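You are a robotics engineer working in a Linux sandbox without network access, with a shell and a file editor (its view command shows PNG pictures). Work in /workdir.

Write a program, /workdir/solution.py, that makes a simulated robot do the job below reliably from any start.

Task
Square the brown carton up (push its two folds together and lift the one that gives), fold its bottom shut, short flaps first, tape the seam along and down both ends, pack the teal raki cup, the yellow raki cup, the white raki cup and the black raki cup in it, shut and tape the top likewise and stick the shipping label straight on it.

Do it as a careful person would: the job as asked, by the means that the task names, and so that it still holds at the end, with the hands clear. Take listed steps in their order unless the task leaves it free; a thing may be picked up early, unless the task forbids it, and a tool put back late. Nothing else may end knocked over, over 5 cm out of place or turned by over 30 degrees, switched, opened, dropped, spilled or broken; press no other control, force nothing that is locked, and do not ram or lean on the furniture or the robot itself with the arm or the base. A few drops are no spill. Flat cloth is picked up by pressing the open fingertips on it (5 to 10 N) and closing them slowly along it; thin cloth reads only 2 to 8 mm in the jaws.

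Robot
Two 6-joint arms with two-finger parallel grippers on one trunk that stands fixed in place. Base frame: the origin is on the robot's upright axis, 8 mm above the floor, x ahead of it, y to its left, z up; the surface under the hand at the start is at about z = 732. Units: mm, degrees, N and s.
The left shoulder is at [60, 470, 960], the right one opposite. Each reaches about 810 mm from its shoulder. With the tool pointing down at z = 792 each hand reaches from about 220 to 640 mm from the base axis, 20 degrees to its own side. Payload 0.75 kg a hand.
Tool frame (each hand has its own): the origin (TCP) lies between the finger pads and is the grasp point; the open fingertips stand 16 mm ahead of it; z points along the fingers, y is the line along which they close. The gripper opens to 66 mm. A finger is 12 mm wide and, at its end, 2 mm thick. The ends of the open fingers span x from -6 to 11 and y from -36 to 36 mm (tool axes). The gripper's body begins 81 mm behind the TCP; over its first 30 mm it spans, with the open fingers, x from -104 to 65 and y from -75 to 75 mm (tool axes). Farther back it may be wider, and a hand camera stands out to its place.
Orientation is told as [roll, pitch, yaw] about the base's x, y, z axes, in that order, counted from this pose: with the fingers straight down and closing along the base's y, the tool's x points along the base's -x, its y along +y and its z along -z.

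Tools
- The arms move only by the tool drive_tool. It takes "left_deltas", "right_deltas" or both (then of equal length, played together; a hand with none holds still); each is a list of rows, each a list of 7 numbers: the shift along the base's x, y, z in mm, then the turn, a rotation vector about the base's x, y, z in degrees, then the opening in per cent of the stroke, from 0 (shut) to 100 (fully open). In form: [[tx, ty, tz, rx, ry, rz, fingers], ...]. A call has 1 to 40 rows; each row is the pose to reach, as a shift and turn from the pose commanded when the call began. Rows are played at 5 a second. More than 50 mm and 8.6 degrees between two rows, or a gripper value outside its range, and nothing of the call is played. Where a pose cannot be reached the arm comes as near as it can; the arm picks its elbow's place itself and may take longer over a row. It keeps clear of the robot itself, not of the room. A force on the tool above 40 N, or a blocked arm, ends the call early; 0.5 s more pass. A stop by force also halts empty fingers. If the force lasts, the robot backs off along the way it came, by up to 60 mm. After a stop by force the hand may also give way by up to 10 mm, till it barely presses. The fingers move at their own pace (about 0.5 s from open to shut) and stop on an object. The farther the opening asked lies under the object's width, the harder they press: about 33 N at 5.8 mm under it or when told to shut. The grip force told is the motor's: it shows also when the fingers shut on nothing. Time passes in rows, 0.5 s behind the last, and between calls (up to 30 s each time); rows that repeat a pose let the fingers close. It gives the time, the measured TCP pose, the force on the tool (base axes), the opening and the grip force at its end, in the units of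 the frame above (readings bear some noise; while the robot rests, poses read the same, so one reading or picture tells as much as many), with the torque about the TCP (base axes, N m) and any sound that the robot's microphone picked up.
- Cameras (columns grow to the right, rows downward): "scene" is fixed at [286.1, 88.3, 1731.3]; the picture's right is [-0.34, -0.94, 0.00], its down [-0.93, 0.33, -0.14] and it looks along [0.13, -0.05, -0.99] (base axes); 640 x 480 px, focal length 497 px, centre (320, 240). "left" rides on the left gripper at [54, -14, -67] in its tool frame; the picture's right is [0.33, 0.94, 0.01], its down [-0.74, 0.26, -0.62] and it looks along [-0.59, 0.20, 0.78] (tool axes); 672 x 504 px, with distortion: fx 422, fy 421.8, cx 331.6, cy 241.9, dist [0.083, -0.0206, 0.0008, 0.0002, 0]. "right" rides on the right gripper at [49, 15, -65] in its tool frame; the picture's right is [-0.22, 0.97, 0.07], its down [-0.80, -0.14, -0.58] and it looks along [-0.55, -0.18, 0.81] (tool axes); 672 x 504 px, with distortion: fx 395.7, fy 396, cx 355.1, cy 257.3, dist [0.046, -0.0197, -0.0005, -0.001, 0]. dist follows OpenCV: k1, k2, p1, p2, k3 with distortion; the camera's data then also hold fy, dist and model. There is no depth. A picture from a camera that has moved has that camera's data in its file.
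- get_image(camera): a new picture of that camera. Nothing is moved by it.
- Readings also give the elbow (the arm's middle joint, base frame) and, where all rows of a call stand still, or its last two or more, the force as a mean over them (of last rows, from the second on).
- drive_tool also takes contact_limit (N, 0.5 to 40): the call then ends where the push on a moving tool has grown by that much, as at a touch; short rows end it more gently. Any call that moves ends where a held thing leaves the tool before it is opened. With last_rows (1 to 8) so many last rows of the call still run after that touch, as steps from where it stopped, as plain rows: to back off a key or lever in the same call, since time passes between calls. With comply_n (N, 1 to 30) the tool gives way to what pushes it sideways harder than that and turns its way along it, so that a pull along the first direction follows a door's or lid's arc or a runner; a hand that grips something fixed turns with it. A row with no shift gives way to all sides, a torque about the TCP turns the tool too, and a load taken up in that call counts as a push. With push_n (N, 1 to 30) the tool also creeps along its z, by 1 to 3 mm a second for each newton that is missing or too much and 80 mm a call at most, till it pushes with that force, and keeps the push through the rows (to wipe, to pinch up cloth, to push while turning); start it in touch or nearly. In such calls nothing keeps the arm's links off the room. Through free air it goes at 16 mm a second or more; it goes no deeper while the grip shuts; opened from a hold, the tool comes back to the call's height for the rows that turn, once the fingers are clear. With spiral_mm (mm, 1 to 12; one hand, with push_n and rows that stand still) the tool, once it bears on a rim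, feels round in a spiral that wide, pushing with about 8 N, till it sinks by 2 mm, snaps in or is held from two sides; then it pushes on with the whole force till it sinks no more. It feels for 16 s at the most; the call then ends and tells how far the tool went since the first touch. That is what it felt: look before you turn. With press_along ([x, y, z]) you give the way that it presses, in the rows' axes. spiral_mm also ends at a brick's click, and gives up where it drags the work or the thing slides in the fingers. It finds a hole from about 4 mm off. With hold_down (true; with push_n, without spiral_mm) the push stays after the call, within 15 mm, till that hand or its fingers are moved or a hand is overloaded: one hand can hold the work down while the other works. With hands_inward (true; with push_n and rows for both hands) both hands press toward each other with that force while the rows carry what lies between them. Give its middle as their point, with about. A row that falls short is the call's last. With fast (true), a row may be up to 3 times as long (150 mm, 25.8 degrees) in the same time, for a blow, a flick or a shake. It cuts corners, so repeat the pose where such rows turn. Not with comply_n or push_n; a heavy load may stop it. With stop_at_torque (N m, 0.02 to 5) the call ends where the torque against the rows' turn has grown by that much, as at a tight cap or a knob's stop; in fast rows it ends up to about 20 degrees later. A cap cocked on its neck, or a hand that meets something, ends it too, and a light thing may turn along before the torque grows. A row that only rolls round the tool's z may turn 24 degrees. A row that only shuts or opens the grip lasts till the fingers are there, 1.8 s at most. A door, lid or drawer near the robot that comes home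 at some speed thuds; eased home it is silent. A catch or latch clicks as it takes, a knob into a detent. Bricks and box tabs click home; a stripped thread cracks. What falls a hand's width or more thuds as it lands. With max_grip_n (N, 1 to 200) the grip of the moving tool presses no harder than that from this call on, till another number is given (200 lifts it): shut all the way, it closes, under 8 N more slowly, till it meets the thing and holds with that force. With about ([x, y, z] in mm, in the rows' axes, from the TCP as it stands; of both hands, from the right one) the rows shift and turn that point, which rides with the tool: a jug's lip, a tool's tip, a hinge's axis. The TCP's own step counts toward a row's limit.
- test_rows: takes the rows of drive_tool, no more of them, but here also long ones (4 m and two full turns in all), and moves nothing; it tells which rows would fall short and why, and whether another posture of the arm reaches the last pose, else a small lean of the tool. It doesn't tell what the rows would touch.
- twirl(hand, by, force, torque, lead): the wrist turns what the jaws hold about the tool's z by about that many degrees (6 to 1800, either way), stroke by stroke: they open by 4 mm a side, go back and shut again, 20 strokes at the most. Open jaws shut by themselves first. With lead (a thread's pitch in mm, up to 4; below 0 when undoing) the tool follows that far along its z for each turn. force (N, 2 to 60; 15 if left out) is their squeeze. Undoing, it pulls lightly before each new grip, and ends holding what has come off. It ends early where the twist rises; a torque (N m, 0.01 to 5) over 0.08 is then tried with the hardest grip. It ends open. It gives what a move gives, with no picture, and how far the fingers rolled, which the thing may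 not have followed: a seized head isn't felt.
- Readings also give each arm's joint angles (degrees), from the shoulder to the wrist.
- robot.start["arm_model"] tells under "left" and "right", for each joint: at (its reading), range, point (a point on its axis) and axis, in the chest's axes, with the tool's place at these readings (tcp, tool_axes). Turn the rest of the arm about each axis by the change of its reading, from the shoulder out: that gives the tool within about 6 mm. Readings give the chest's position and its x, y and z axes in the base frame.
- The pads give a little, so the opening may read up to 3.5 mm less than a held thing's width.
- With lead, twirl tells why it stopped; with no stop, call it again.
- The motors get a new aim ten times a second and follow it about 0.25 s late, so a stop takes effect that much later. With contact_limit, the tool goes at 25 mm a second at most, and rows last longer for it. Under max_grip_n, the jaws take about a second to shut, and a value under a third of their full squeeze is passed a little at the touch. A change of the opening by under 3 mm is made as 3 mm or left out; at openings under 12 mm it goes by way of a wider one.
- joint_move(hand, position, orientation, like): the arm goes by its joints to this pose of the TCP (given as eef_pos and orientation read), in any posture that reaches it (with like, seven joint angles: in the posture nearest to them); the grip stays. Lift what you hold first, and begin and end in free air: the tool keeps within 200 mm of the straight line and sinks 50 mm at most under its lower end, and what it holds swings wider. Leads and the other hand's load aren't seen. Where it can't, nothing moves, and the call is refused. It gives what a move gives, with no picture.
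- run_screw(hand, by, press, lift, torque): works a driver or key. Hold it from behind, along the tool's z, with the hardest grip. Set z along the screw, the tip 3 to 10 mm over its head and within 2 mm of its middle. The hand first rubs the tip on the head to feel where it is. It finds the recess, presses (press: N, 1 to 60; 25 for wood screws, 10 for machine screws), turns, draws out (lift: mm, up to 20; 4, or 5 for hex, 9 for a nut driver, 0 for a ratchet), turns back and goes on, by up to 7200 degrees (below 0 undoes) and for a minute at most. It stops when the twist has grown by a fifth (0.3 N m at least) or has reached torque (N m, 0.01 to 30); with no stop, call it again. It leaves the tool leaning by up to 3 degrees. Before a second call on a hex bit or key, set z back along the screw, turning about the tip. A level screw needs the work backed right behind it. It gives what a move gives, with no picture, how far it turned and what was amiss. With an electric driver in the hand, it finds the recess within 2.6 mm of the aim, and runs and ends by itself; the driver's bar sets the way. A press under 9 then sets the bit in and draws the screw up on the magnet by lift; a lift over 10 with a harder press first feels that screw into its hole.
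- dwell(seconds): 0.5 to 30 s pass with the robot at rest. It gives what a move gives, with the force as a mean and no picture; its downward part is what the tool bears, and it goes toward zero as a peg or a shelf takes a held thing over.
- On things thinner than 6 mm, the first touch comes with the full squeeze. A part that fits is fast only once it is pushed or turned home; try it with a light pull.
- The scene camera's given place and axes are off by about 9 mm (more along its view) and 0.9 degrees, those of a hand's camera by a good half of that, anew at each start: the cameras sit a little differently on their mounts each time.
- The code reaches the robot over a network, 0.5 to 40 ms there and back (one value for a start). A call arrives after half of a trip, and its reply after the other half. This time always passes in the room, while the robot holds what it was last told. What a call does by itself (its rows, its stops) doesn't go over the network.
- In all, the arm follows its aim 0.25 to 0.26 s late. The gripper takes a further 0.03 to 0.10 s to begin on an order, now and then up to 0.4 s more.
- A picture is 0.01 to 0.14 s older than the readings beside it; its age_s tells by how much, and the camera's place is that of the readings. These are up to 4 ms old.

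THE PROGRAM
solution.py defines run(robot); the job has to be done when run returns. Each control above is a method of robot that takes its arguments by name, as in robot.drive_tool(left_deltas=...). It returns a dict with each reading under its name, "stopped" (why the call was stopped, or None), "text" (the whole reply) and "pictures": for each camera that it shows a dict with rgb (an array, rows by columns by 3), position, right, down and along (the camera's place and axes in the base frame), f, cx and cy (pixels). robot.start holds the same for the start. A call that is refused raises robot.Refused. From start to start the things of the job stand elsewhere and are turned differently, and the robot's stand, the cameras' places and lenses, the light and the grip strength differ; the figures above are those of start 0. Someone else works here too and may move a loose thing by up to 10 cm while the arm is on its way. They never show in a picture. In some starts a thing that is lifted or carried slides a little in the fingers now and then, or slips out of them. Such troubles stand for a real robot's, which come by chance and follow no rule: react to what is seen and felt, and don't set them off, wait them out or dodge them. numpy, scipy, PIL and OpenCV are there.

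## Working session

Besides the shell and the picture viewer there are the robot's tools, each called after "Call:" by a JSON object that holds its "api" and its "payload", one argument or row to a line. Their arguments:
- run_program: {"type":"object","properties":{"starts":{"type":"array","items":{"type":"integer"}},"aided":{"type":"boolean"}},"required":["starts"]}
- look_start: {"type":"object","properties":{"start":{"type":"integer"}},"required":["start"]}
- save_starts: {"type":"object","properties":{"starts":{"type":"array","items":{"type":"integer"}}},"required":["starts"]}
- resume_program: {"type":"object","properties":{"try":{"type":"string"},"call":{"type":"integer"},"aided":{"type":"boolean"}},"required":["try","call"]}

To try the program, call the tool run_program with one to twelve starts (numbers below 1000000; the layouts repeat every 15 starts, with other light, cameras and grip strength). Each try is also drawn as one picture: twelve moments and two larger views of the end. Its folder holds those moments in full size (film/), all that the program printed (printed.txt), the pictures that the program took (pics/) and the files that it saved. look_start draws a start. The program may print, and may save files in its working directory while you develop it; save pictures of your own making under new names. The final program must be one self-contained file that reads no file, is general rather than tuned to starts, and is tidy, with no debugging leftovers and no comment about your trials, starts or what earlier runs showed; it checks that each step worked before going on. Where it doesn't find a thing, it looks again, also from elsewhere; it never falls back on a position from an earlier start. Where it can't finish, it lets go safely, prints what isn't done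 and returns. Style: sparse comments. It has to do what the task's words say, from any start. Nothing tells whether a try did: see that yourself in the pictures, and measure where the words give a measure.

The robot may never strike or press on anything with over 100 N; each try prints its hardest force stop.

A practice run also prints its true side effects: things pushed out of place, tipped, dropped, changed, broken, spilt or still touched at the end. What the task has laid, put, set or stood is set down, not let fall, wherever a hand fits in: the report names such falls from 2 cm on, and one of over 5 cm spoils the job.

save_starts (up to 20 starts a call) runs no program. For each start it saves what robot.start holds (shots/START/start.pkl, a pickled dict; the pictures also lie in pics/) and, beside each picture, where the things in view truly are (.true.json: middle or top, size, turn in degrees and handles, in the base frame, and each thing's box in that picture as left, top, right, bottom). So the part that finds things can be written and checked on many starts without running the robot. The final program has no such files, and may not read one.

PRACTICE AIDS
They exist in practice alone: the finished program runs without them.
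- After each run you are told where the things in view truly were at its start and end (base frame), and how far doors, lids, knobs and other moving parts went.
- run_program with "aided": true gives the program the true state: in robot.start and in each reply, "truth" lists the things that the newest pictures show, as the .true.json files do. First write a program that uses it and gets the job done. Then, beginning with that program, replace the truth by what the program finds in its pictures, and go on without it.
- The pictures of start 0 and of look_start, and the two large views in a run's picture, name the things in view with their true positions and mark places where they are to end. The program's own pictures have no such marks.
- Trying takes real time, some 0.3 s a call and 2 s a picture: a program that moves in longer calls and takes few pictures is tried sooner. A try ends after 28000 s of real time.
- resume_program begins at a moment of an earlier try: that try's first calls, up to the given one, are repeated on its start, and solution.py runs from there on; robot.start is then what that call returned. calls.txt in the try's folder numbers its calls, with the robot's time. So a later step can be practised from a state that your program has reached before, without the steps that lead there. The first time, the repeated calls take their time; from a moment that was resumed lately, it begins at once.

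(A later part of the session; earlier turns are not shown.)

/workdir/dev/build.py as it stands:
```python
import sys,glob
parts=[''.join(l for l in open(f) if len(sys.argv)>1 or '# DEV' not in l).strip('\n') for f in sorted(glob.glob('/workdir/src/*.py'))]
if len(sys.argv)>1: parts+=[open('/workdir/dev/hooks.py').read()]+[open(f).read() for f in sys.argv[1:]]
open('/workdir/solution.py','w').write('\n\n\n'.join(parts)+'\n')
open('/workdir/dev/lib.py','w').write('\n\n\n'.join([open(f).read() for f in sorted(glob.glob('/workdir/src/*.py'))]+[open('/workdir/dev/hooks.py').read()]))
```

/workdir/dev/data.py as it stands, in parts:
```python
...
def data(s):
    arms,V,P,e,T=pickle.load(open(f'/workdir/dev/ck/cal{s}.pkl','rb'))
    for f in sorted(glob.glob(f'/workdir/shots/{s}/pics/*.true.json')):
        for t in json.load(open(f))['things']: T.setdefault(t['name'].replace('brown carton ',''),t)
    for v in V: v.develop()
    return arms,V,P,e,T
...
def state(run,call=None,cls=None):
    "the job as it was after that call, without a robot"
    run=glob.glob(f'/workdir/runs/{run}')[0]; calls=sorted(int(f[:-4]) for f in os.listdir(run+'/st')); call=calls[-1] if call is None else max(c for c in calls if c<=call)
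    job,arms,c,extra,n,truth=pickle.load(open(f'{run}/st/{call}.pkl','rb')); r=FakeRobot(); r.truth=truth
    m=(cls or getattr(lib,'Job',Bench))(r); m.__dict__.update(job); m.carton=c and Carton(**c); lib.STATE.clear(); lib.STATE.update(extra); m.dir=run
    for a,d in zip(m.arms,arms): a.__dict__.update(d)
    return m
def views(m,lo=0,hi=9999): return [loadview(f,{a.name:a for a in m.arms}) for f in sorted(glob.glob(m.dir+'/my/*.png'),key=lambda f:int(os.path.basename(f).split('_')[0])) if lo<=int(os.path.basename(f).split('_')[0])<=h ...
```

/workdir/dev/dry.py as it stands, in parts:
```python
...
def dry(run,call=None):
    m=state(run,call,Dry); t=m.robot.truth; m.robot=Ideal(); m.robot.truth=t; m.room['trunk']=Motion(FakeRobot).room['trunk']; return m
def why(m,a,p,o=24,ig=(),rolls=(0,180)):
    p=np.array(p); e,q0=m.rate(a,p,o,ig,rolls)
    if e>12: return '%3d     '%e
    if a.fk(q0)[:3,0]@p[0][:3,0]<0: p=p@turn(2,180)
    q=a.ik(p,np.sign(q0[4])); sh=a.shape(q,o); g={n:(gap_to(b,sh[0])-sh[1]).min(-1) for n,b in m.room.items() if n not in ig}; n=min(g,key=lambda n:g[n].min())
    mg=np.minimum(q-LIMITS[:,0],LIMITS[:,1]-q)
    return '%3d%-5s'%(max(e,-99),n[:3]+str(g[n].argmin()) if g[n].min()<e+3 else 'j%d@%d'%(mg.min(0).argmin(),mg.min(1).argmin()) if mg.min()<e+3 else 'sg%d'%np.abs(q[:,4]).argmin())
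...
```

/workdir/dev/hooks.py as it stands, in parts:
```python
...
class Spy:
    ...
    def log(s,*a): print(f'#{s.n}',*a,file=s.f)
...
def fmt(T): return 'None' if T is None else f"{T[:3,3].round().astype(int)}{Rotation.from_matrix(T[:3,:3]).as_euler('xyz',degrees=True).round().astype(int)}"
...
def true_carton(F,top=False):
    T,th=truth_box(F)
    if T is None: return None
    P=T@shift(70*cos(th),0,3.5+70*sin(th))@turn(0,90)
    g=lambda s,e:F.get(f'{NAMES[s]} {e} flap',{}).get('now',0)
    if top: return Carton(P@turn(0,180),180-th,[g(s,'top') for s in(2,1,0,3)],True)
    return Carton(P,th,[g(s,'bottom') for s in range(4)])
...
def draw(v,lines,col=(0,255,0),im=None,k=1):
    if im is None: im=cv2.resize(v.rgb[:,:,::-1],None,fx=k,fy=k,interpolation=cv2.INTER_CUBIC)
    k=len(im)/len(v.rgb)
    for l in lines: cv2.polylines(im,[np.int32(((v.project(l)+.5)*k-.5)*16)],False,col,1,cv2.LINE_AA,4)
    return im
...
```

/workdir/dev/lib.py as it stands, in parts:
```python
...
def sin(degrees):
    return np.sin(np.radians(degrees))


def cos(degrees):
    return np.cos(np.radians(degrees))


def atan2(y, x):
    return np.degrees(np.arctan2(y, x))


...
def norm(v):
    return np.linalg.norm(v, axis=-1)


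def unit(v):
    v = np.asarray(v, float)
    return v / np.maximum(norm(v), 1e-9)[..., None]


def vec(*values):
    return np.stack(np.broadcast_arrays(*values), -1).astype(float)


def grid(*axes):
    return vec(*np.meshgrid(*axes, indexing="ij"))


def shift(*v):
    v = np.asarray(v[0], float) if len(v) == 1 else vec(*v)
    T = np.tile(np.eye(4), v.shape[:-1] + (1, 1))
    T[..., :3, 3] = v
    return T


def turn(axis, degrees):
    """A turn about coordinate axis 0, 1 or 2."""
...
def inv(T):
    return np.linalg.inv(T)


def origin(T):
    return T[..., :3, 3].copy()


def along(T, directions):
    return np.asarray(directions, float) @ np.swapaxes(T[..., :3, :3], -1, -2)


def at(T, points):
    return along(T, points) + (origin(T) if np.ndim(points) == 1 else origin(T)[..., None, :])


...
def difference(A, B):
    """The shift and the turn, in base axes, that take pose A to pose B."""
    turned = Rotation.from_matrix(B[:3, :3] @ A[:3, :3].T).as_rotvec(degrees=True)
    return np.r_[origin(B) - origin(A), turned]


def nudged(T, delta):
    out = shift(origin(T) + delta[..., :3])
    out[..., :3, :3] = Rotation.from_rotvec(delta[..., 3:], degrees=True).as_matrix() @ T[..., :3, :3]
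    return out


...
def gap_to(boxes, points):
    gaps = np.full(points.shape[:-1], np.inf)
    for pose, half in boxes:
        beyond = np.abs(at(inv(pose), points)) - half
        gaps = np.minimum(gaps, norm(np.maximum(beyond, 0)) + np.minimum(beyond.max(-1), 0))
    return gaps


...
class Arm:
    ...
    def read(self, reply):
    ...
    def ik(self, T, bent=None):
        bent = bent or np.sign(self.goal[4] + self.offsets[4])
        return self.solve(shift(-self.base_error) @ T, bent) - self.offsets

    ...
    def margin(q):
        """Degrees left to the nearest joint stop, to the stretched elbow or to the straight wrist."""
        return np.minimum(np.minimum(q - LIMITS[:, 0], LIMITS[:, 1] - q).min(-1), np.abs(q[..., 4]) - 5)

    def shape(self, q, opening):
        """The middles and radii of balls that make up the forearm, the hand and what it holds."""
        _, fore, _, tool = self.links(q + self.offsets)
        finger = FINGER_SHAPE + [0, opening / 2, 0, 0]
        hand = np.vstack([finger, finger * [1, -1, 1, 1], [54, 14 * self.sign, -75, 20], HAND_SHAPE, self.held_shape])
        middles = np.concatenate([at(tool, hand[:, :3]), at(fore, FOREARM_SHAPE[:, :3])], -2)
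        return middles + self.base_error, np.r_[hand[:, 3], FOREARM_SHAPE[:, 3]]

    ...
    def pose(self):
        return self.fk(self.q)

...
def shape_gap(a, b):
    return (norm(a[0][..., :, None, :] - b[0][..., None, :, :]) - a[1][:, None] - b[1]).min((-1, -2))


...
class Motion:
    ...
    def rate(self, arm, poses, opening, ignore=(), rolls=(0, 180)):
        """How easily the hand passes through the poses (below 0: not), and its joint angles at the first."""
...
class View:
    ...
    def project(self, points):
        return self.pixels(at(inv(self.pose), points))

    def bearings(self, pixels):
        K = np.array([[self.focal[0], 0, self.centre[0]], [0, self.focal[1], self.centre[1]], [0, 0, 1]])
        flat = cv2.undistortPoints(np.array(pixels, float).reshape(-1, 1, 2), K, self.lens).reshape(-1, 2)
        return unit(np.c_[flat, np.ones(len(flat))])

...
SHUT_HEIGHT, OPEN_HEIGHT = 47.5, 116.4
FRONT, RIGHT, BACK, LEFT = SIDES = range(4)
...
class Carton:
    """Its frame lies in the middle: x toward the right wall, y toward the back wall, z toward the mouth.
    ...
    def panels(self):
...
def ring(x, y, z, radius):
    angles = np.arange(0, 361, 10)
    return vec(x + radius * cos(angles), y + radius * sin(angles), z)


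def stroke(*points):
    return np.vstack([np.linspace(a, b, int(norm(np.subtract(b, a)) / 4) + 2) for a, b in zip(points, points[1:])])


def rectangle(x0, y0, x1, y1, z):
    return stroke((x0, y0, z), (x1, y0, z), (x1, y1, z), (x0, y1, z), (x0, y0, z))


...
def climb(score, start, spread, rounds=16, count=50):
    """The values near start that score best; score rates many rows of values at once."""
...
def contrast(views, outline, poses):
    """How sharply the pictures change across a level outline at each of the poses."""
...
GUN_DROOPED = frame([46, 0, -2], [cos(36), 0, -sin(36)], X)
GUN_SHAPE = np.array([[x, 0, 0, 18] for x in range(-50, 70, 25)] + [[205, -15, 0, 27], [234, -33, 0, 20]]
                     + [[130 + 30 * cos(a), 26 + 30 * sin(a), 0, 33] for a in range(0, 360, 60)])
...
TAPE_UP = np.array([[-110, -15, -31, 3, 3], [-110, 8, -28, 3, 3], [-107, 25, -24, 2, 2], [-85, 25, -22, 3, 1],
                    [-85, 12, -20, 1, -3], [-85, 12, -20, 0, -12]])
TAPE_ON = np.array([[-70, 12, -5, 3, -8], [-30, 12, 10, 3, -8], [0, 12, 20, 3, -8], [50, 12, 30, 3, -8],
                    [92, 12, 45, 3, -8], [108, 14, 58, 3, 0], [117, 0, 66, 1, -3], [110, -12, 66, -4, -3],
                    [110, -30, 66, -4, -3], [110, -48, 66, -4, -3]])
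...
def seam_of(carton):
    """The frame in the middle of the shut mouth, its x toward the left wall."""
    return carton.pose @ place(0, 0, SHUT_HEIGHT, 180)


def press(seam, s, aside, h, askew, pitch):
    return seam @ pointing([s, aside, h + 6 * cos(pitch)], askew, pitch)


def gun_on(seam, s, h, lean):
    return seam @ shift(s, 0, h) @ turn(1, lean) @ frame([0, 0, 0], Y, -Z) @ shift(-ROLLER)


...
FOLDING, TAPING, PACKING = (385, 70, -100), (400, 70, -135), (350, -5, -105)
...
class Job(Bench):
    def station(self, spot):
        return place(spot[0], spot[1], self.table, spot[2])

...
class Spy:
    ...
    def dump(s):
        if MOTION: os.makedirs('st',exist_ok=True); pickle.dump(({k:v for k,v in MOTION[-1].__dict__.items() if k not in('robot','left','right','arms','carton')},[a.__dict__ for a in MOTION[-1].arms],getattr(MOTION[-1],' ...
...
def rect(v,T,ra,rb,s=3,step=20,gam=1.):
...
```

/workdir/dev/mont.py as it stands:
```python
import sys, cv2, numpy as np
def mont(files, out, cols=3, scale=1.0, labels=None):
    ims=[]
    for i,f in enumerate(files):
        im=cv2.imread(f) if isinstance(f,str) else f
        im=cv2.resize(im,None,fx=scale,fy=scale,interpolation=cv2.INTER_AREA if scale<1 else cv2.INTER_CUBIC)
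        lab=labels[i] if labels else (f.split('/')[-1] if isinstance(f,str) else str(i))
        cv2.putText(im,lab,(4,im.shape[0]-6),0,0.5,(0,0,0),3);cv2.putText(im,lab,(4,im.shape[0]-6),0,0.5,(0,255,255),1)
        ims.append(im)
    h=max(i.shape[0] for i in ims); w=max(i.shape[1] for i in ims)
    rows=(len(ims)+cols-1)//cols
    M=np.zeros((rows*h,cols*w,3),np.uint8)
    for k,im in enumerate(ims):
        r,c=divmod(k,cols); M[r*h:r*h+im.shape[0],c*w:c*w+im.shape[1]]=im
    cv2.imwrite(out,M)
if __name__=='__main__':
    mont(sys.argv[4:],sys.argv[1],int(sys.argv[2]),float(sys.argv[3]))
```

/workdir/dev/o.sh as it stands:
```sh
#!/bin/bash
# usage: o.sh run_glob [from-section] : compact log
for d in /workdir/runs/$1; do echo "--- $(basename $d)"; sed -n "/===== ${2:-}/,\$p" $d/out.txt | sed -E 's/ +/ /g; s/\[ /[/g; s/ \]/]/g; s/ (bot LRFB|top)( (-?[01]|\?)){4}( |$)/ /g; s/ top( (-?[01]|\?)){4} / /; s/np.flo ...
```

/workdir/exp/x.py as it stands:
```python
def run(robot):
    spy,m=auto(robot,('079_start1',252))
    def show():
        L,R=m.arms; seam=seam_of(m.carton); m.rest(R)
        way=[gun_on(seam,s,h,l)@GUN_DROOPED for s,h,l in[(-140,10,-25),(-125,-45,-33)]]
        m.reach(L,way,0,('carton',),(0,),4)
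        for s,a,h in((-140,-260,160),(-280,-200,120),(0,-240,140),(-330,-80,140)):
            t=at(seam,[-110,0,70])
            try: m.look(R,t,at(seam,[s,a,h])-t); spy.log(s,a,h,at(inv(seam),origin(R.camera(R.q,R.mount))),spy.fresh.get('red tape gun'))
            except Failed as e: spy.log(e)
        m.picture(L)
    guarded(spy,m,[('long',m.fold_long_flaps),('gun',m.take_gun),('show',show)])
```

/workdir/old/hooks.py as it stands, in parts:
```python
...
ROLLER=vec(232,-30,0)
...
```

Call:
{"api": "resume_program", "payload": {
  "try": "079_start1",
  "call": 252,
  "aided": true
}}

```text
start 1: the program ran to its end; ended at 786 s after 74 calls; force stops 0; side effects: pk gun is still touched; picture: runs/080_start1/film.png
truly, at the start (base frame, mm): teal raki cup middle [432.0, -163.0, 759.0], turned 63.0 degrees; brown carton inside top [460.0, 289.0, 808.0], turned -108.0 degrees; yellow raki cup middle [378.0, 8.0, 759.0], turned -8.0 degrees; white raki cup middle [311.0, -171.0, 759.0], turned 150.0 degrees; black raki cup middle [465.0, -69.0, 759.0], turned 8.0 degrees; shipping label middle [581.0, -146.0, 809.0], turned -113.0 degrees; label feeder middle [605.0, -157.0, 772.0], turned -113.0 degrees; brown carton back bottom flap middle [378.0, 168.0, 745.0], turned to 0.0 degrees (shut 90.0, open 0.0); brown carton right bottom flap middle [374.0, 143.0, 738.0], turned to -0.0 degrees (shut 90.0, open 0.0); brown carton right wall middle [448.0, 119.0, 738.0], turned to 2.0 degrees (shut 90.0, open 0.0); brown carton right top flap middle [522.0, 96.0, 738.0], turned to -0.0 degrees (shut 90.0, open 0.0); brown carton back wall middle [456.0, 143.0, 745.0], turned to 178.0 degrees (shut 90.0, open 0.0); brown carton back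 top flap middle [533.0, 119.0, 745.0], turned to 0.0 degrees (shut 90.0, open 0.0); brown carton front bottom flap middle [421.0, 301.0, 736.0], turned to 0.0 degrees (shut 90.0, open 0.0); brown carton left bottom flap middle [432.0, 324.0, 742.0], turned to 0.0 degrees (shut 90.0, open 0.0); brown carton left wall middle [506.0, 301.0, 742.0], turned to 2.0 degrees (shut 90.0, open 0.0)
truly, at the end (base frame, mm): brown carton middle [353.0, 116.0, 851.0], turned -135.0 degrees; teal raki cup middle [432.0, -163.0, 759.0], turned 63.0 degrees; brown carton inside top [404.0, 65.0, 890.0], turned -135.0 degrees; yellow raki cup middle [376.0, -241.0, 759.0], turned -29.0 degrees; white raki cup middle [311.0, -171.0, 759.0], turned 150.0 degrees; black raki cup middle [478.0, -247.0, 759.0], turned -6.0 degrees; shipping label middle [581.0, -146.0, 809.0], turned -113.0 degrees; red tape gun middle [224.0, -104.0, 1005.0], turned 74.0 degrees; brown carton right bottom flap middle [361.0, 22.0, 895.0], turned to 86.7 degrees (shut 90.0, open 0.0); brown carton right wall middle [335.0, -3.0, 851.0], turned to 89.8 degrees (shut 90.0, open 0.0); brown carton back bottom flap middle [435.0, 33.0, 920.0], turned to 49.6 degrees (shut 90.0, open 0.0); brown carton front bottom flap middle [372.0, 97.0, 920.0], turned to 48.9 degrees (shut 90.0, open 0.0); brown carton right top flap middle [335.0, -3.0, 773.0], turned to -0.1 degrees (shut 90.0, open 0.0); brown carton back wall middle [455.0, 14.0, 851.0], turned to 90.2 degrees (shut 90.0, open 0.0); brown carton left bottom flap middle [447.0, 108.0, 895.0], turned to 86.7 degrees (shut 90.0, open 0.0); brown carton back top flap middle [455.0, 14.0, 769.0], turned to -0.1 degrees (shut 90.0, open 0.0)
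truly, parts that move: brown carton back bottom flap turns from 90 (shut) to 0 (open) degrees: 0 at the start, -6 to 90.3 on the way, 49.6 at the end; brown carton right bottom flap turns from 90 (shut) to 0 (open) degrees: -0 at the start, -0 to 107.9 on the way, 86.7 at the end; brown carton right wall turns from 90 (shut) to 0 (open) degrees: 2 at the start, 2 to 91.6 on the way, 89.8 at the end; brown carton right top flap turns from 90 (shut) to 0 (open) degrees: -0 at the start, -0.1 to -0 on the way, -0.1 at the end; brown carton back wall turns from 90 (shut) to 0 (open) degrees: 178 at the start, 88.4 to 178 on the way, 90.2 at the end; brown carton back top flap turns from 90 (shut) to 0 (open) degrees: 0 at the start, -1.9 to 0.9 on the way, -0.1 at the end; brown carton front bottom flap turns from 90 (shut) to 0 (open) degrees: 0 at the start, -1.5 to 90.3 on the way, 48.9 at the end; brown carton left bottom flap turns from 90 (shut) to 0 (open) degrees: 0 at the start, 0 to 106.1 on the way, 86.7 at the end
```

```bash
cd /workdir && dev/o.sh '080_*' long | tail -22 | cut -c1-420
```

```text
#263 long 44 wall 90 90 90 bot LRFB 86 86 37 42 [311 87 851][-90 0 -100] L e[2 2 0] F[1 1 2] w2
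#264 turned wall 90 90 90 bot LRFB 86 86 42 42 [347 124 851][-90 0 -135] L e[0 0 0] F[-3 2 3] w2 R e[-2 0 1] F[-2 -2 4] w2
#266 long 42 wall 90 90 90 bot LRFB 86 86 43 43 [348 125 851][-90 0 -135] R e[0 0 -1] F[1 1 -1] w2
#269 off wall 90 90 90 bot LRFB 86 86 40 43 [348 125 851][-90 0 -135] R e[-1 0 0] F[1 3 0] w20
#270 long 52.0 wall 90 90 90 bot LRFB 87 87 40 50 [348 124 851][-90 0 -135] L e[0 -1 1] F[4 -1 1] w2
#275 off wall 90 90 90 bot LRFB 87 87 45 50 [348 124 851][-90 0 -135] L e[1 0 1] F[1 0 -1] w21
#276 pressed wall 90 90 90 bot LRFB 89 89 76 76 top ? -0 ? -2 [346 126 851][-90 0 -135] R e[2 3 11] F[-1 -2 14] w66
#277 pressed wall 90 90 90 bot LRFB 90 90 90 90 [347 125 851][-90 0 -135] R e[2 0 1] F[2 2 16] w27
#278 pressed wall 90 90 90 bot LRFB 90 90 88 89 [353 118 851][-90 0 -135] R e[1 2 1] F[-2 0 10] w65
#280 pressed wall 90 90 90 bot LRFB 89 89 83 85 [351 119 851][-90 0 -135] R e[2 0 5] F[-2 -1 11] w65
#281 pressed wall 90 90 90 bot LRFB 90 90 90 90 [351 120 851][-90 0 -135] R e[2 0 1] F[0 -1 15] w27
#282 pressed wall 90 90 90 bot LRFB 90 90 88 90 [353 115 851][-90 0 -135] R e[0 1 1] F[-1 0 9] w65
#299 carton [409 68 849][0 0 -135] 89 [49. 85. 50. 92.] 0.95 off[1.4 -0.3 -0.2 -0. 0. 0.6] true 90 [48.9 86.7 49.6 86.7]
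#299 ===== gun t 709.3
#302 spot gun 1 [342 456 762][0 0 18] 0.26 [-1.4 0.6 0.4 0.5]
#304 gun 49 21.7
#305 ===== show t 729.6
#313 -140 -260 160 [-137.6 -261.4 163.1] {'name': 'red tape gun', 'centre': [224.0, -104.0, 1005.0], 'size': [307.0, 125.0, 58.0], 'yaw': 74.0, 'tilt': 78, 'foot_top_z': [837.0, 1173.0], 'handles': [[223.0, -135.0, 1095.0]]}
#317 -280 -200 120 [-282.6 -200.6 123.1] {'name': 'red tape gun', 'centre': [224.0, -104.0, 1005.0], 'size': [307.0, 125.0, 58.0], 'yaw': 74.0, 'tilt': 78, 'foot_top_z': [837.0, 1173.0], 'handles': [[223.0, -135.0, 1095.0]]}
#320 0 -240 140 [-15.8 -230.2 135.7] {'name': 'red tape gun', 'centre': [224.0, -104.0, 1005.0], 'size': [307.0, 125.0, 58.0], 'yaw': 74.0, 'tilt': 78, 'foot_top_z': [837.0, 1173.0], 'handles': [[223.0, -135.0, 1095.0]]}
#324 -330 -80 140 [-332.6 -78.2 140.1] {'name': 'red tape gun', 'centre': [224.0, -104.0, 1005.0], 'size': [307.0, 125.0, 58.0], 'yaw': 74.0, 'tilt': 78, 'foot_top_z': [837.0, 1173.0], 'handles': [[223.0, -135.0, 1095.0]]}
#326 END t 786.0 cpu 8
```

```bash
cd /workdir && cat >> dev/hooks.py <<'E'
def true_grip(m,T=None):
    g=(T or m.robot.truth)['red tape gun']; P=inv(m.left.pose)@STATE['g']; h=at(P,g['handles'][0]); c=at(P,g['centre'])
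    T=shift(h); T[:3,:3]=Rotation.align_vectors([c-h,np.cross(c-h,-Y)],[[92.7,17.6,0],Z],weights=[np.inf,1])[0].as_matrix(); return inv(T)
def gfmt(G): return f"x{G[0,3]:.0f} y{G[1,3]:.0f} z{G[2,3]:.0f} p{atan2(-G[2,2],G[0,2]):.1f}"
def rollerlog(m,tag):
    spy,L=m.robot,m.left; c=true_carton(spy.fresh,STATE.get('top',False))
    if c is None or 'red tape gun' not in spy.fresh: return spy.log(tag,'F',L.force.round(),'w',L.width)
    c.pose=STATE['g']@c.pose; G=inv(seam_of(c))@L.pose@inv(true_grip(m))
    spy.log(tag,'roller',at(G,ROLLER).round(),f'lean{atan2(G[0,0],-G[2,0]):.0f}','e',difference(L.target,L.pose)[:3].round(),'F',L.force.round(),'w',L.width,fmt(c.pose),c.folds[::2].round())
E
python3 dev/build.py exp/x.py; cat > /tmp/t.py <<'E'
exec(open('/workdir/dev/data.py').read())
m=state('080_start1'); V=views(m,306); G=true_grip(m); print(gfmt(G),gfmt(GUN_DROOPED))
T=m.left.pose@inv(G)
O=[ring(130,26,-24.5,54),ring(130,26,-24.5,38),ring(234,-33,-25,12),ring(234,-33,25,12),ring(130,26,24.5,54),rectangle(-61,-11,66,11,-12)]
show([draw(v,[at(T,o) for o in O]) if k in(1,) else v.rgb[:,:,::-1].copy() for k,v in enumerate(V[:4])],2,1.)
E
python3 /tmp/t.py
```

```text
x41 y-4 z0 p48.7 x46 y0 z-2 p36.0
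```

View /workdir/view/a.png

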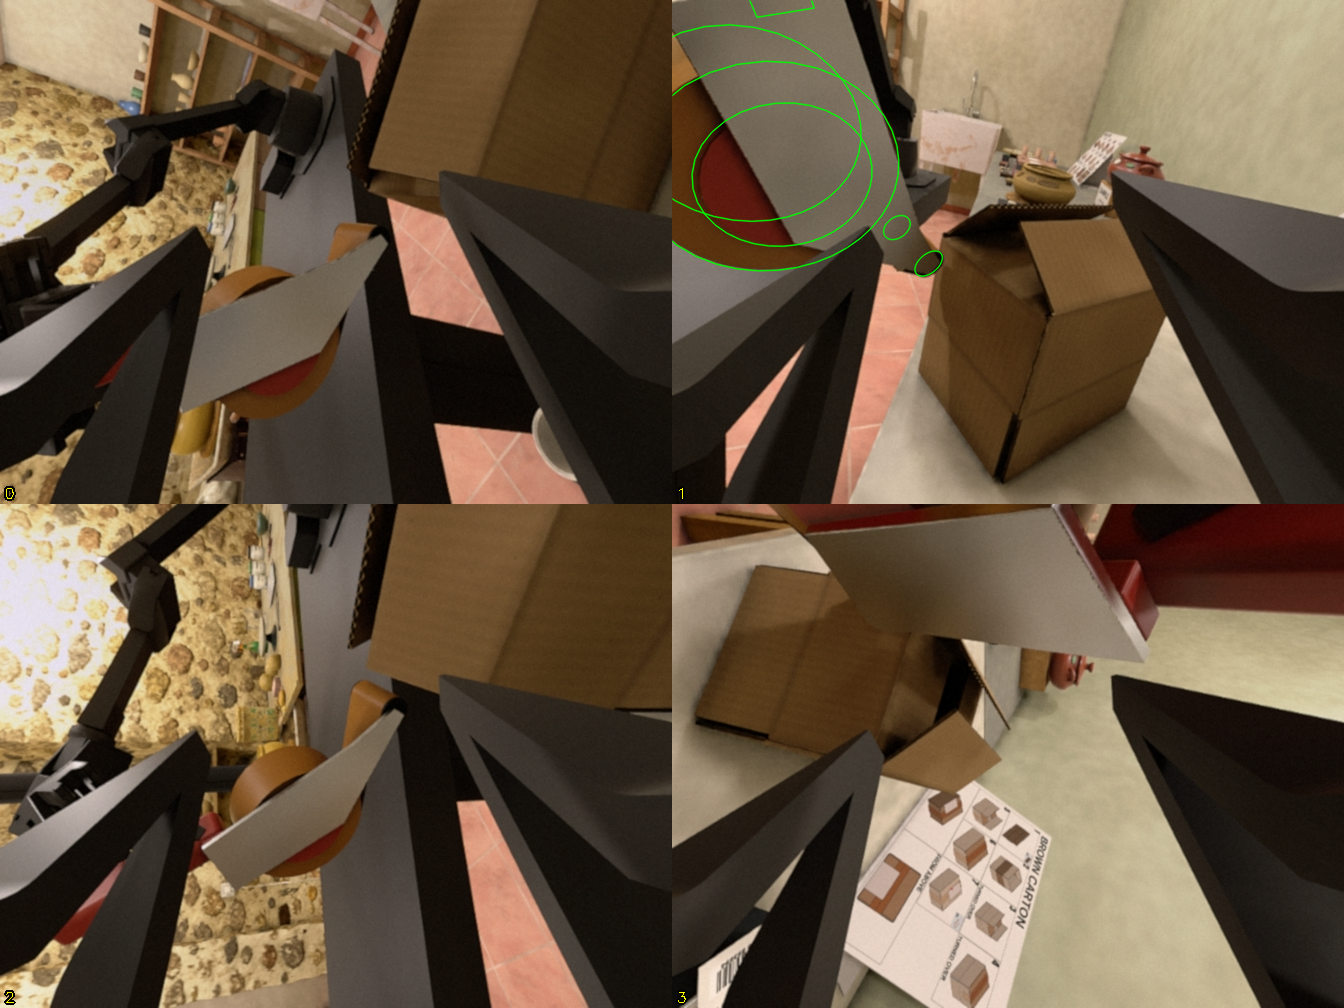

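```bash
cd /workdir && cat > /tmp/t.py <<'E'
exec(open('/workdir/dev/data.py').read())
m=state('080_start1'); V=views(m,300); G=true_grip(m)
T=m.left.pose@inv(G)
a=rect(V[0],m.things['gun']@shift(0,0,20),(-80,270),(-70,100),1.92)
b=rect(V[1],T@shift(0,0,-29),(-80,270),(-70,100),1.92)
show([V[0].rgb[:,:,::-1].copy(),V[-1].rgb[:,:,::-1].copy()]+[cv2.copyMakeBorder(x[:,:672],0,504-len(x),0,0,0) for x in(a,b)],2,1.)
im=cv2.imread('/workdir/view/a.png'); cv2.imwrite('/workdir/view/a.png',im[:835])
E
python3 /tmp/t.py
```

```text
(no output)
```

View /workdir/view/a.png

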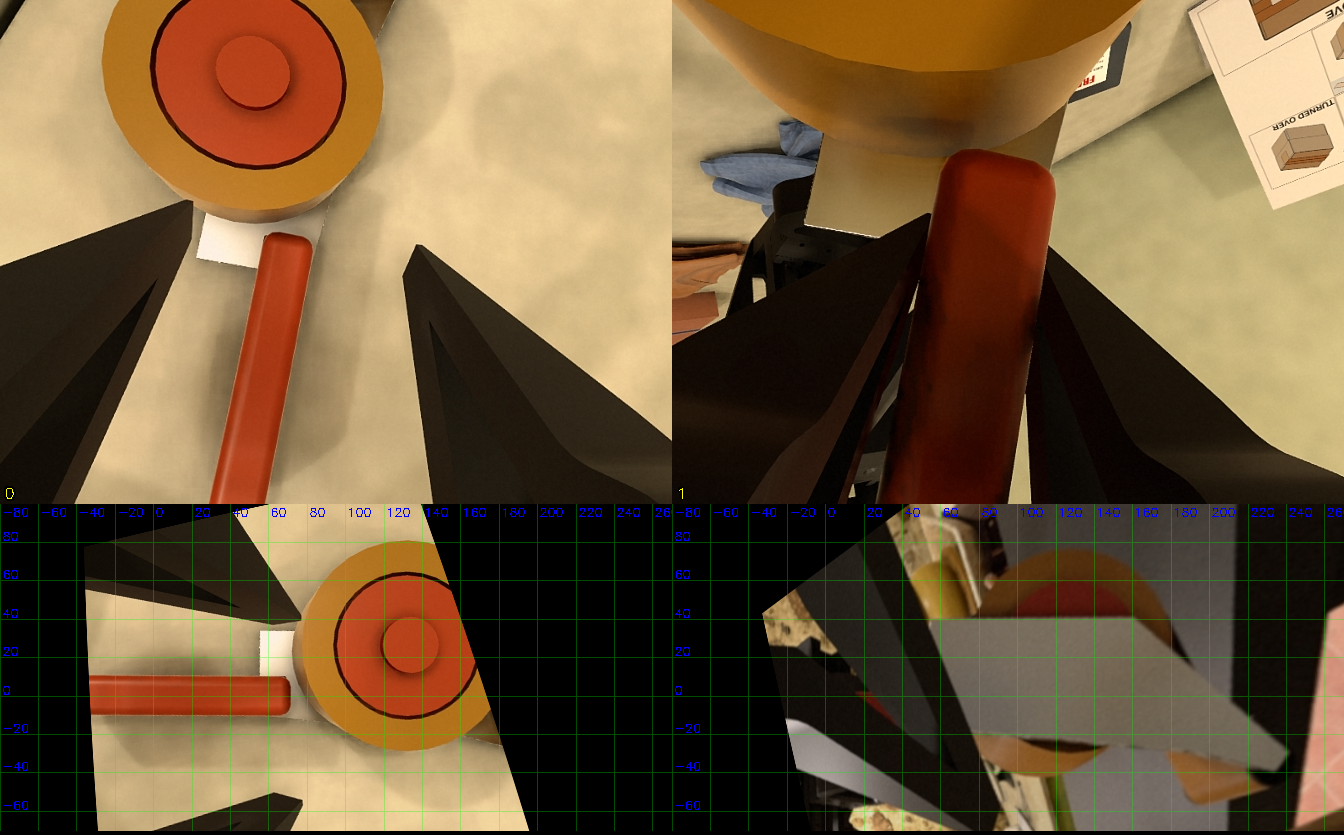

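```bash
cd /workdir
cat > /tmp/t.py <<'E'
exec(open('/workdir/dev/data.py').read())
m=state('080_start1'); V=views(m,300); G0=true_grip(m); P=m.left.pose; v=V[-1]
def hit(v,T,px,z):
    e=at(inv(T),origin(v.pose)); d=along(inv(T)@v.pose,v.bearings(px)); return e+d*((z-e[2])/d[:,2])[:,None]
print(hit(V[0],m.things['gun'],[[197,258],[257,268],[205,215],[322,225]],-26))
print(hit(V[0],m.things['gun'],[[265,238],[313,245],[209,503],[267,503],[290,232]],13))
O=[ring(130,26,24.5,54)[9:28],ring(130,26,-24.5,54)[14:20],stroke((55,12,-26),(55,38,-26),(75,38,-26)),stroke((15,11,13),(64,11,13)),stroke((15,-11,13),(64,-11,13)),stroke((69,-7,14),(69,7,14))]
def grip(x,z,p): return shift(x,0,z)@turn(1,90+p)@turn(2,180)
print(np.abs(grip(46,-2,36)-GUN_DROOPED).max())
g=grid(np.arange(36,58,1.),np.arange(-8,9,1.),np.arange(30,62,1.)).reshape(-1,3); t=time.time()
c=contrast([v],O,P@inv(grip(*g.T))); print(time.time()-t,[(g[k],round(c[k],3)) for k in np.argsort(-c)[:4]])
T=P@inv(grip(*g[c.argmax()]))
f=lambda d:T@shift(70,0,0)@nudged(np.eye(4),d)@shift(-70,0,0)
d=climb(lambda d:contrast([v],O,f(d)),np.zeros(6),np.ones(6),20); T=f(d); print(d,contrast([v],O,T[None]),gfmt(inv(T)@P))
plate=stroke((55,38,-29),(160,38,-29),(243,-33,-29),(236,-44,-29),(150,-31,-29),(55,-20,-29),(55,38,-29))
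show([draw(v,[at(T,o) for o in O]),draw(V[3],[at(T,o) for o in[plate,ring(234,-33,25,12),ring(130,26,24.5,54)]])],2,1.)
E
python3 /tmp/t.py
```

```text
[[ 55.2  39.4 -26. ]
 [ 55.3  10.6 -26. ]
 [ 76.7  39.9 -26. ]
 [ 83.2 -17.9 -26. ]]
[[ 68.    9.9  13. ]
 [ 68.9 -10.5  13. ]
 [-37.3  10.9  13. ]
 [-36.1 -11.3  13. ]
 [ 72.5   0.1  13. ]]
1.2246467991473532e-16
0.26774001121520996 [(array([42., -1., 30.]), np.float32(0.207)), (array([41.,  4., 44.]), np.float32(0.206)), (array([41.,  4., 45.]), np.float32(0.203)), (array([42.,  2., 44.]), np.float32(0.202))]
[ 1.3 -2.6 -3.4 -8.   2.5 -1.8] [0.2] x41 y1 z1 p27.2
```

View /workdir/view/a.png

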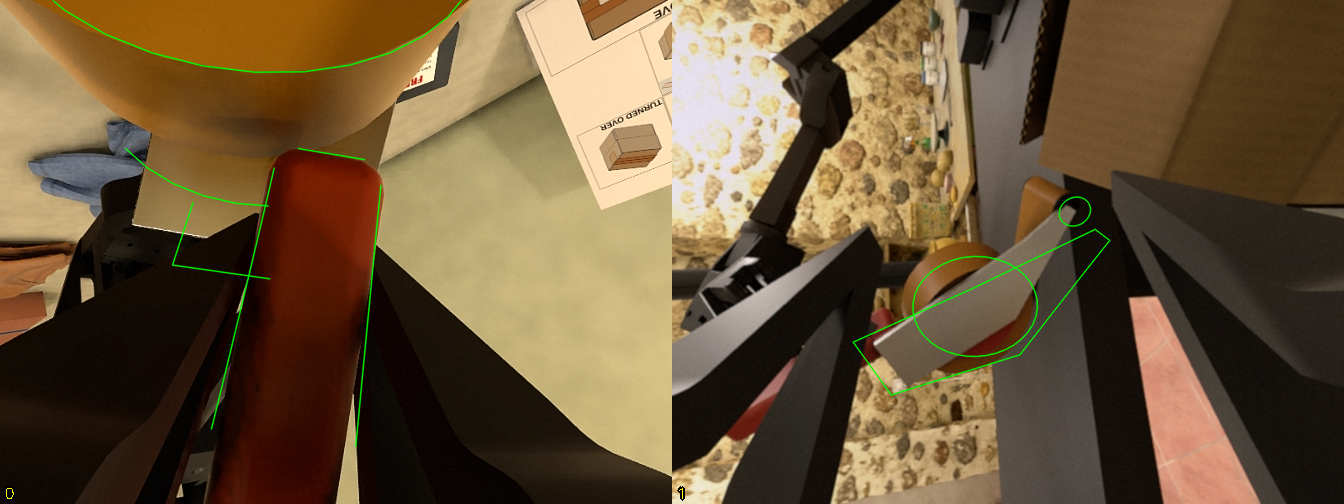

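```bash
cd /workdir && cat > /tmp/t.py <<'E'
exec(open('/workdir/dev/data.py').read())
m=state('080_start1'); V=views(m,300); G0=true_grip(m); P=m.left.pose; v=V[-1]
def grip(x,z,p): return shift(x,0,z)@turn(1,90+p)@turn(2,180)
T0=P@inv(grip(42,0,47))
f=lambda d:T0@shift(70,0,0)@nudged(np.eye(4),d)@shift(-70,0,0)
A=np.arange(90,270,.2); R=lambda z,r=53.8:vec(130+r*cos(A),26+r*sin(A),z)
L=lambda a,b:np.linspace(a,b,400)
def dist(v,T,l,px):
    c=v.project(at(T,l)); px=np.array(px,float); k=norm(c[None]-px[:,None]).argmin(1).clip(0,len(c)-2); t=unit(c[k+1]-c[k]); d=px-c[k]; return t[:,0]*d[:,1]-t[:,1]*d[:,0]
def res(p,both=1):
    T=f(p[:6]); zb,zp,yr=p[6:9]; C=np.r_[[[55,39.5],[55,yr]],p[9:].reshape(-1,2)]; C=np.c_[C,np.full(len(C),-29)]
    r=[dist(v,T,R(24.5),[(53,0),(100,36),(160,60),(250,71),(320,68),(380,50),(420,29)]),dist(v,T,R(zb),[(150,133),(200,150),(260,157),(340,142)]),
       dist(v,T,L((55,0,zp),(55,45,zp)),[(132,224),(210,237)]),dist(v,T,L((50,39.5,zp),(100,39.5,zp)),[(132,224),(150,133)]),dist(v,T,L((50,-18,zp),(110,-19,zp)),[(380,165),(395,103)])]
    r+=[both*.5*(V[3].project(at(T,C))-[(234,382),(206,342),(357,309),(404,210),(396,205)]).ravel(),both*.5*(V[1].project(at(T,C[2:]))-[(338,333),(388,243),(380,235)]).ravel(),(p[6:9]-[-24.5,-26,-18])*.5]
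    return np.concatenate(r)
for b in(.001,1):
    s=least_squares(res,np.r_[np.zeros(6),-24.5,-26,-18,160,38,243,-33,236,-44],args=(b,),diff_step=None); T=f(s.x[:6]); print(s.x,s.fun,gfmt(inv(T)@P),at(inv(P)@T,ROLLER),at(inv(G0),ROLLER))
def hit(v,T,px,z,ax=2):
    e=at(inv(T),origin(v.pose)); d=along(inv(T)@v.pose,v.bearings(px)); return e+d*((z-e[ax])/d[:,ax])[:,None]
print(at(inv(T),origin(v.pose)))
print(hit(v,T,[(268,180),(217,500)],11,1),hit(v,T,[(383,190),(352,420)],-11,1),hit(v,T,[(300,149),(360,159)],13))
E
python3 /tmp/t.py
```

```text
[ -0.7   1.5  -3.8  -1.6   1.4  -0.4 -19.9 -18.9 -18.  174.8  29.5 235.8 -33.4 229.6 -41.4] [-7.6  3.   5.   0.4  0.6 -1.2 -1.9  0.9 -0.6 -1.3  0.2 -1.4 -0.5  1.3 -2.5 -1.3  2.9 -0.   0.  -0.   0.   0.  -0.  -0.   0.  -0.   0.  -0.   0.   0.  -0.   0.  -0.   2.3  3.6  0. ] x43 y-2 z3 p45.6 [135.   32.7 135.4] [144.6  31.1 127.1]
[ -0.9   1.3  -2.   -1.   -0.   -0.1 -22.5 -20.6 -16.1 176.3  32.1 238.6 -31.6 232.1 -39.9] [-8.2  3.   5.4  0.9  0.9 -1.3 -2.6  0.9 -0.6 -1.2  0.8 -1.6 -1.   0.7 -1.9 -1.5  2.6 -0.6  2.8 -3.4  1.6  0.2 -1.9 -0.   0.9 -0.5  1.  -0.7  1.3  0.4 -0.9  0.9 -0.9  1.   2.7  1. ] x43 y-1 z2 p47.0 [138.8  32.  131.3] [144.6  31.1 127.1]
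[44.3  6.7 92. ]
[[  75.9   11.   -36.8]
 [-141.7   11.  -332.2]] [[ 65.1 -11.   17.4]
 [ 25.9 -11.   20.4]] [[70.6  4.7 13. ]
 [71.3 -6.7 13. ]]
```

```bash
cd /workdir && cat >> /tmp/t.py <<'E'
print('plate',hit(v,T,[(132,224),(210,237),(150,133),(380,165),(395,103)],-25)[:,:2].ravel(),'handle',hit(v,T,[(268,180),(217,500),(383,190),(352,420)],13)[:,:2].ravel())
pickle.dump(T,open('/tmp/T.pkl','wb'))
show([rect(V[k],T@shift(0,0,-29),(30,260),(-60,90),2.9,gam=.7) for k in(1,3)],2,1.)
E
python3 /tmp/t.py | tail -1
```

```text
plate [ 55.   40.6  55.2  22.2  78.7  41.2  83.8 -19.1 102.8 -20.6] handle [ 63.7   9.3   9.7   7.5  66.3 -12.1  24.  -12.8]
```

View /workdir/view/a.png

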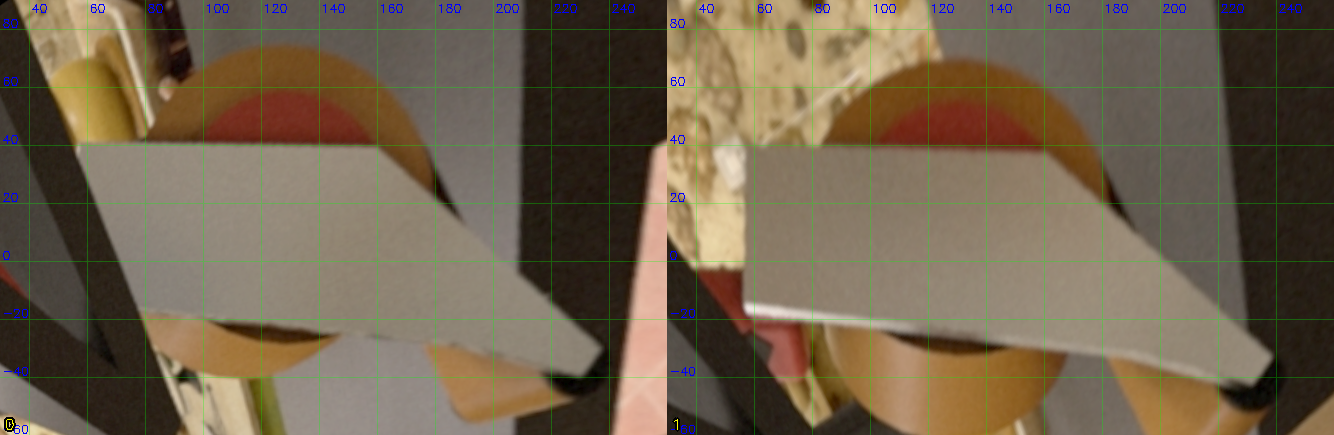

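```bash
cd /workdir && cat > /tmp/t.py <<'E'
exec(open('/workdir/dev/dry.py').read())
m=dry('080_start1'); L,R=m.arms
def grip(x,z,p): return shift(x,0,z)@turn(1,90+p)@turn(2,180)
def gunway(seam,W,p):
    G=grip(45,0,p); L.held_shape=np.c_[at(inv(G),GUN_SHAPE[:,:3]),GUN_SHAPE[:,3]]; P=gun_on(seam,*W.T[:3])@G; e,q0=m.rate(L,P,22,('carton','arm'),(0,)); return P,L.shape(L.ik(P,np.sign(q0[4])),22)
UP=np.r_[[[-140,10,-25],[-125,-45,-33],[-110,-45,-33]],TAPE_UP[:,:3]]; ON=np.r_[TAPE_UP[-1:,:3],TAPE_ON[:,:3],[[110,-46,35],[150,-40,50],[190,-40,50],[170,60,30]]]
for spot in(TAPING,):
  C=[Carton(m.station(spot)@shift(0,0,h),90,[90]*4,h<50) for h in(OPEN_HEIGHT,SHUT_HEIGHT)]
  for c in C: print(spot,[why(m,L,gunway(seam_of(c),W,p)[0],22,('carton','arm'),(0,)) for W in(UP,ON) for p in(33,42,50,58)])
  def test(f,W,o):
    r=[]
    for c in C:
        q=R.ik(f(seam_of(c)),1); sh=R.shape(q,o)
        r.append([R.margin(q),min(shape_gap(sh,gunway(seam_of(c),W,p)[1]).min() for p in(35,50)),(gap_to(c.panels(),sh[0])-sh[1])[[3,4,8,9]+list(range(10,len(sh[1])))].min()])
    return '|%3.0f%4.0f%3.0f '%tuple(np.min(r,0))
  for s in(10,30,50,70):
    for ask in(20,30,42): print(s,ask,*[test(lambda S:press(S,s,0,0,ask,p),UP,36) for p in(35,42,48,55)])
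  for s,a in((-10,-62),(-10,-52),(-40,-58),(20,-58)):
    for ask in(45,65,85): print(s,a,ask,*[test(lambda S:press(S,s,a,0,ask,p),ON,0) for p in(25,35,45)])
E
python3 /tmp/t.py
```

```text
(400, 70, -135) [' -2j2@0 ', ' 15     ', ' 15     ', ' 15     ', ' 15     ', ' 15     ', ' 15     ', ' 15     ']
(400, 70, -135) ['-17tru1 ', '-17tru1 ', '-17tru1 ', '-17tru1 ', ' 12     ', ' 15     ', ' 15     ', '  4sg2  ']
10 20 |  5 -17 -6  |  7 -17  6  | 16 -16 17  | 26 -13 25 
10 30 | 15 -23 -6  | 16 -15  6  | 22  -6 17  | 25   2 25 
10 42 | 25 -22 -6  | 25 -17  6  | 24 -10 17  | 22  -1 25 
30 20 |  5 -14 -6  | 10 -14  6  | 19 -11 17  | 22  -4 25 
30 30 | 16 -11 -6  | 18   0  6  | 23   5 17  | 20   9 25 
30 42 | 22 -10 -6  | 21  -1  6  | 20   7 17  | 17  16 25 
50 20 |  5  -3 -6  | 13   0  6  | 21   4 17  | 17   1 25 
50 30 | 17   2 -6  | 21  12  6  | 19  17 17  | 15  13 25 
50 42 | 18   3 -6  | 17  11  6  | 15  19 17  | 11  29 25 
70 20 |  7  -1 -6  | 17   6  6  | 16   6 17  | 11   7 25 
70 30 | 18  19 -6  | 16  23  6  | 14  21 17  |  8  17 25 
70 42 | 13  20 -6  | 12  27  6  |  9  35 17  | -2  26 23 
-10 -62 45 | 25  32 11  | 27  23 16  | 28  12 21 
-10 -62 65 | 15  42 22  | 17  41 25  | 19  21 28 
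-10 -62 85 |-12  42 29  | -3  42 31  | -2  22 33 
-10 -52 45 | 25  23  4  | 27  14 12  | 28   3 19 
-10 -52 65 | 15  32 14  | 18  31 18  | 19  11 22 
-10 -52 85 | -7  32 21  | -2  32 24  | -2  12 26 
-40 -58 45 | 29  24  8  | 32  14 14  | 33   6 20 
-40 -58 65 | 20  38 18  | 23  37 22  | 25  17 25 
-40 -58 85 |  6  38 26  | 10  38 28  | 13  19 30 
20 -58 45 | 20  29  8  | 22  18 14  | 22   8 20 
20 -58 65 |  8  38 18  | 10  38 22  | 11  18 25 
20 -58 85 |-11  33 21  | -9  34 23  | -6  15 25 
```

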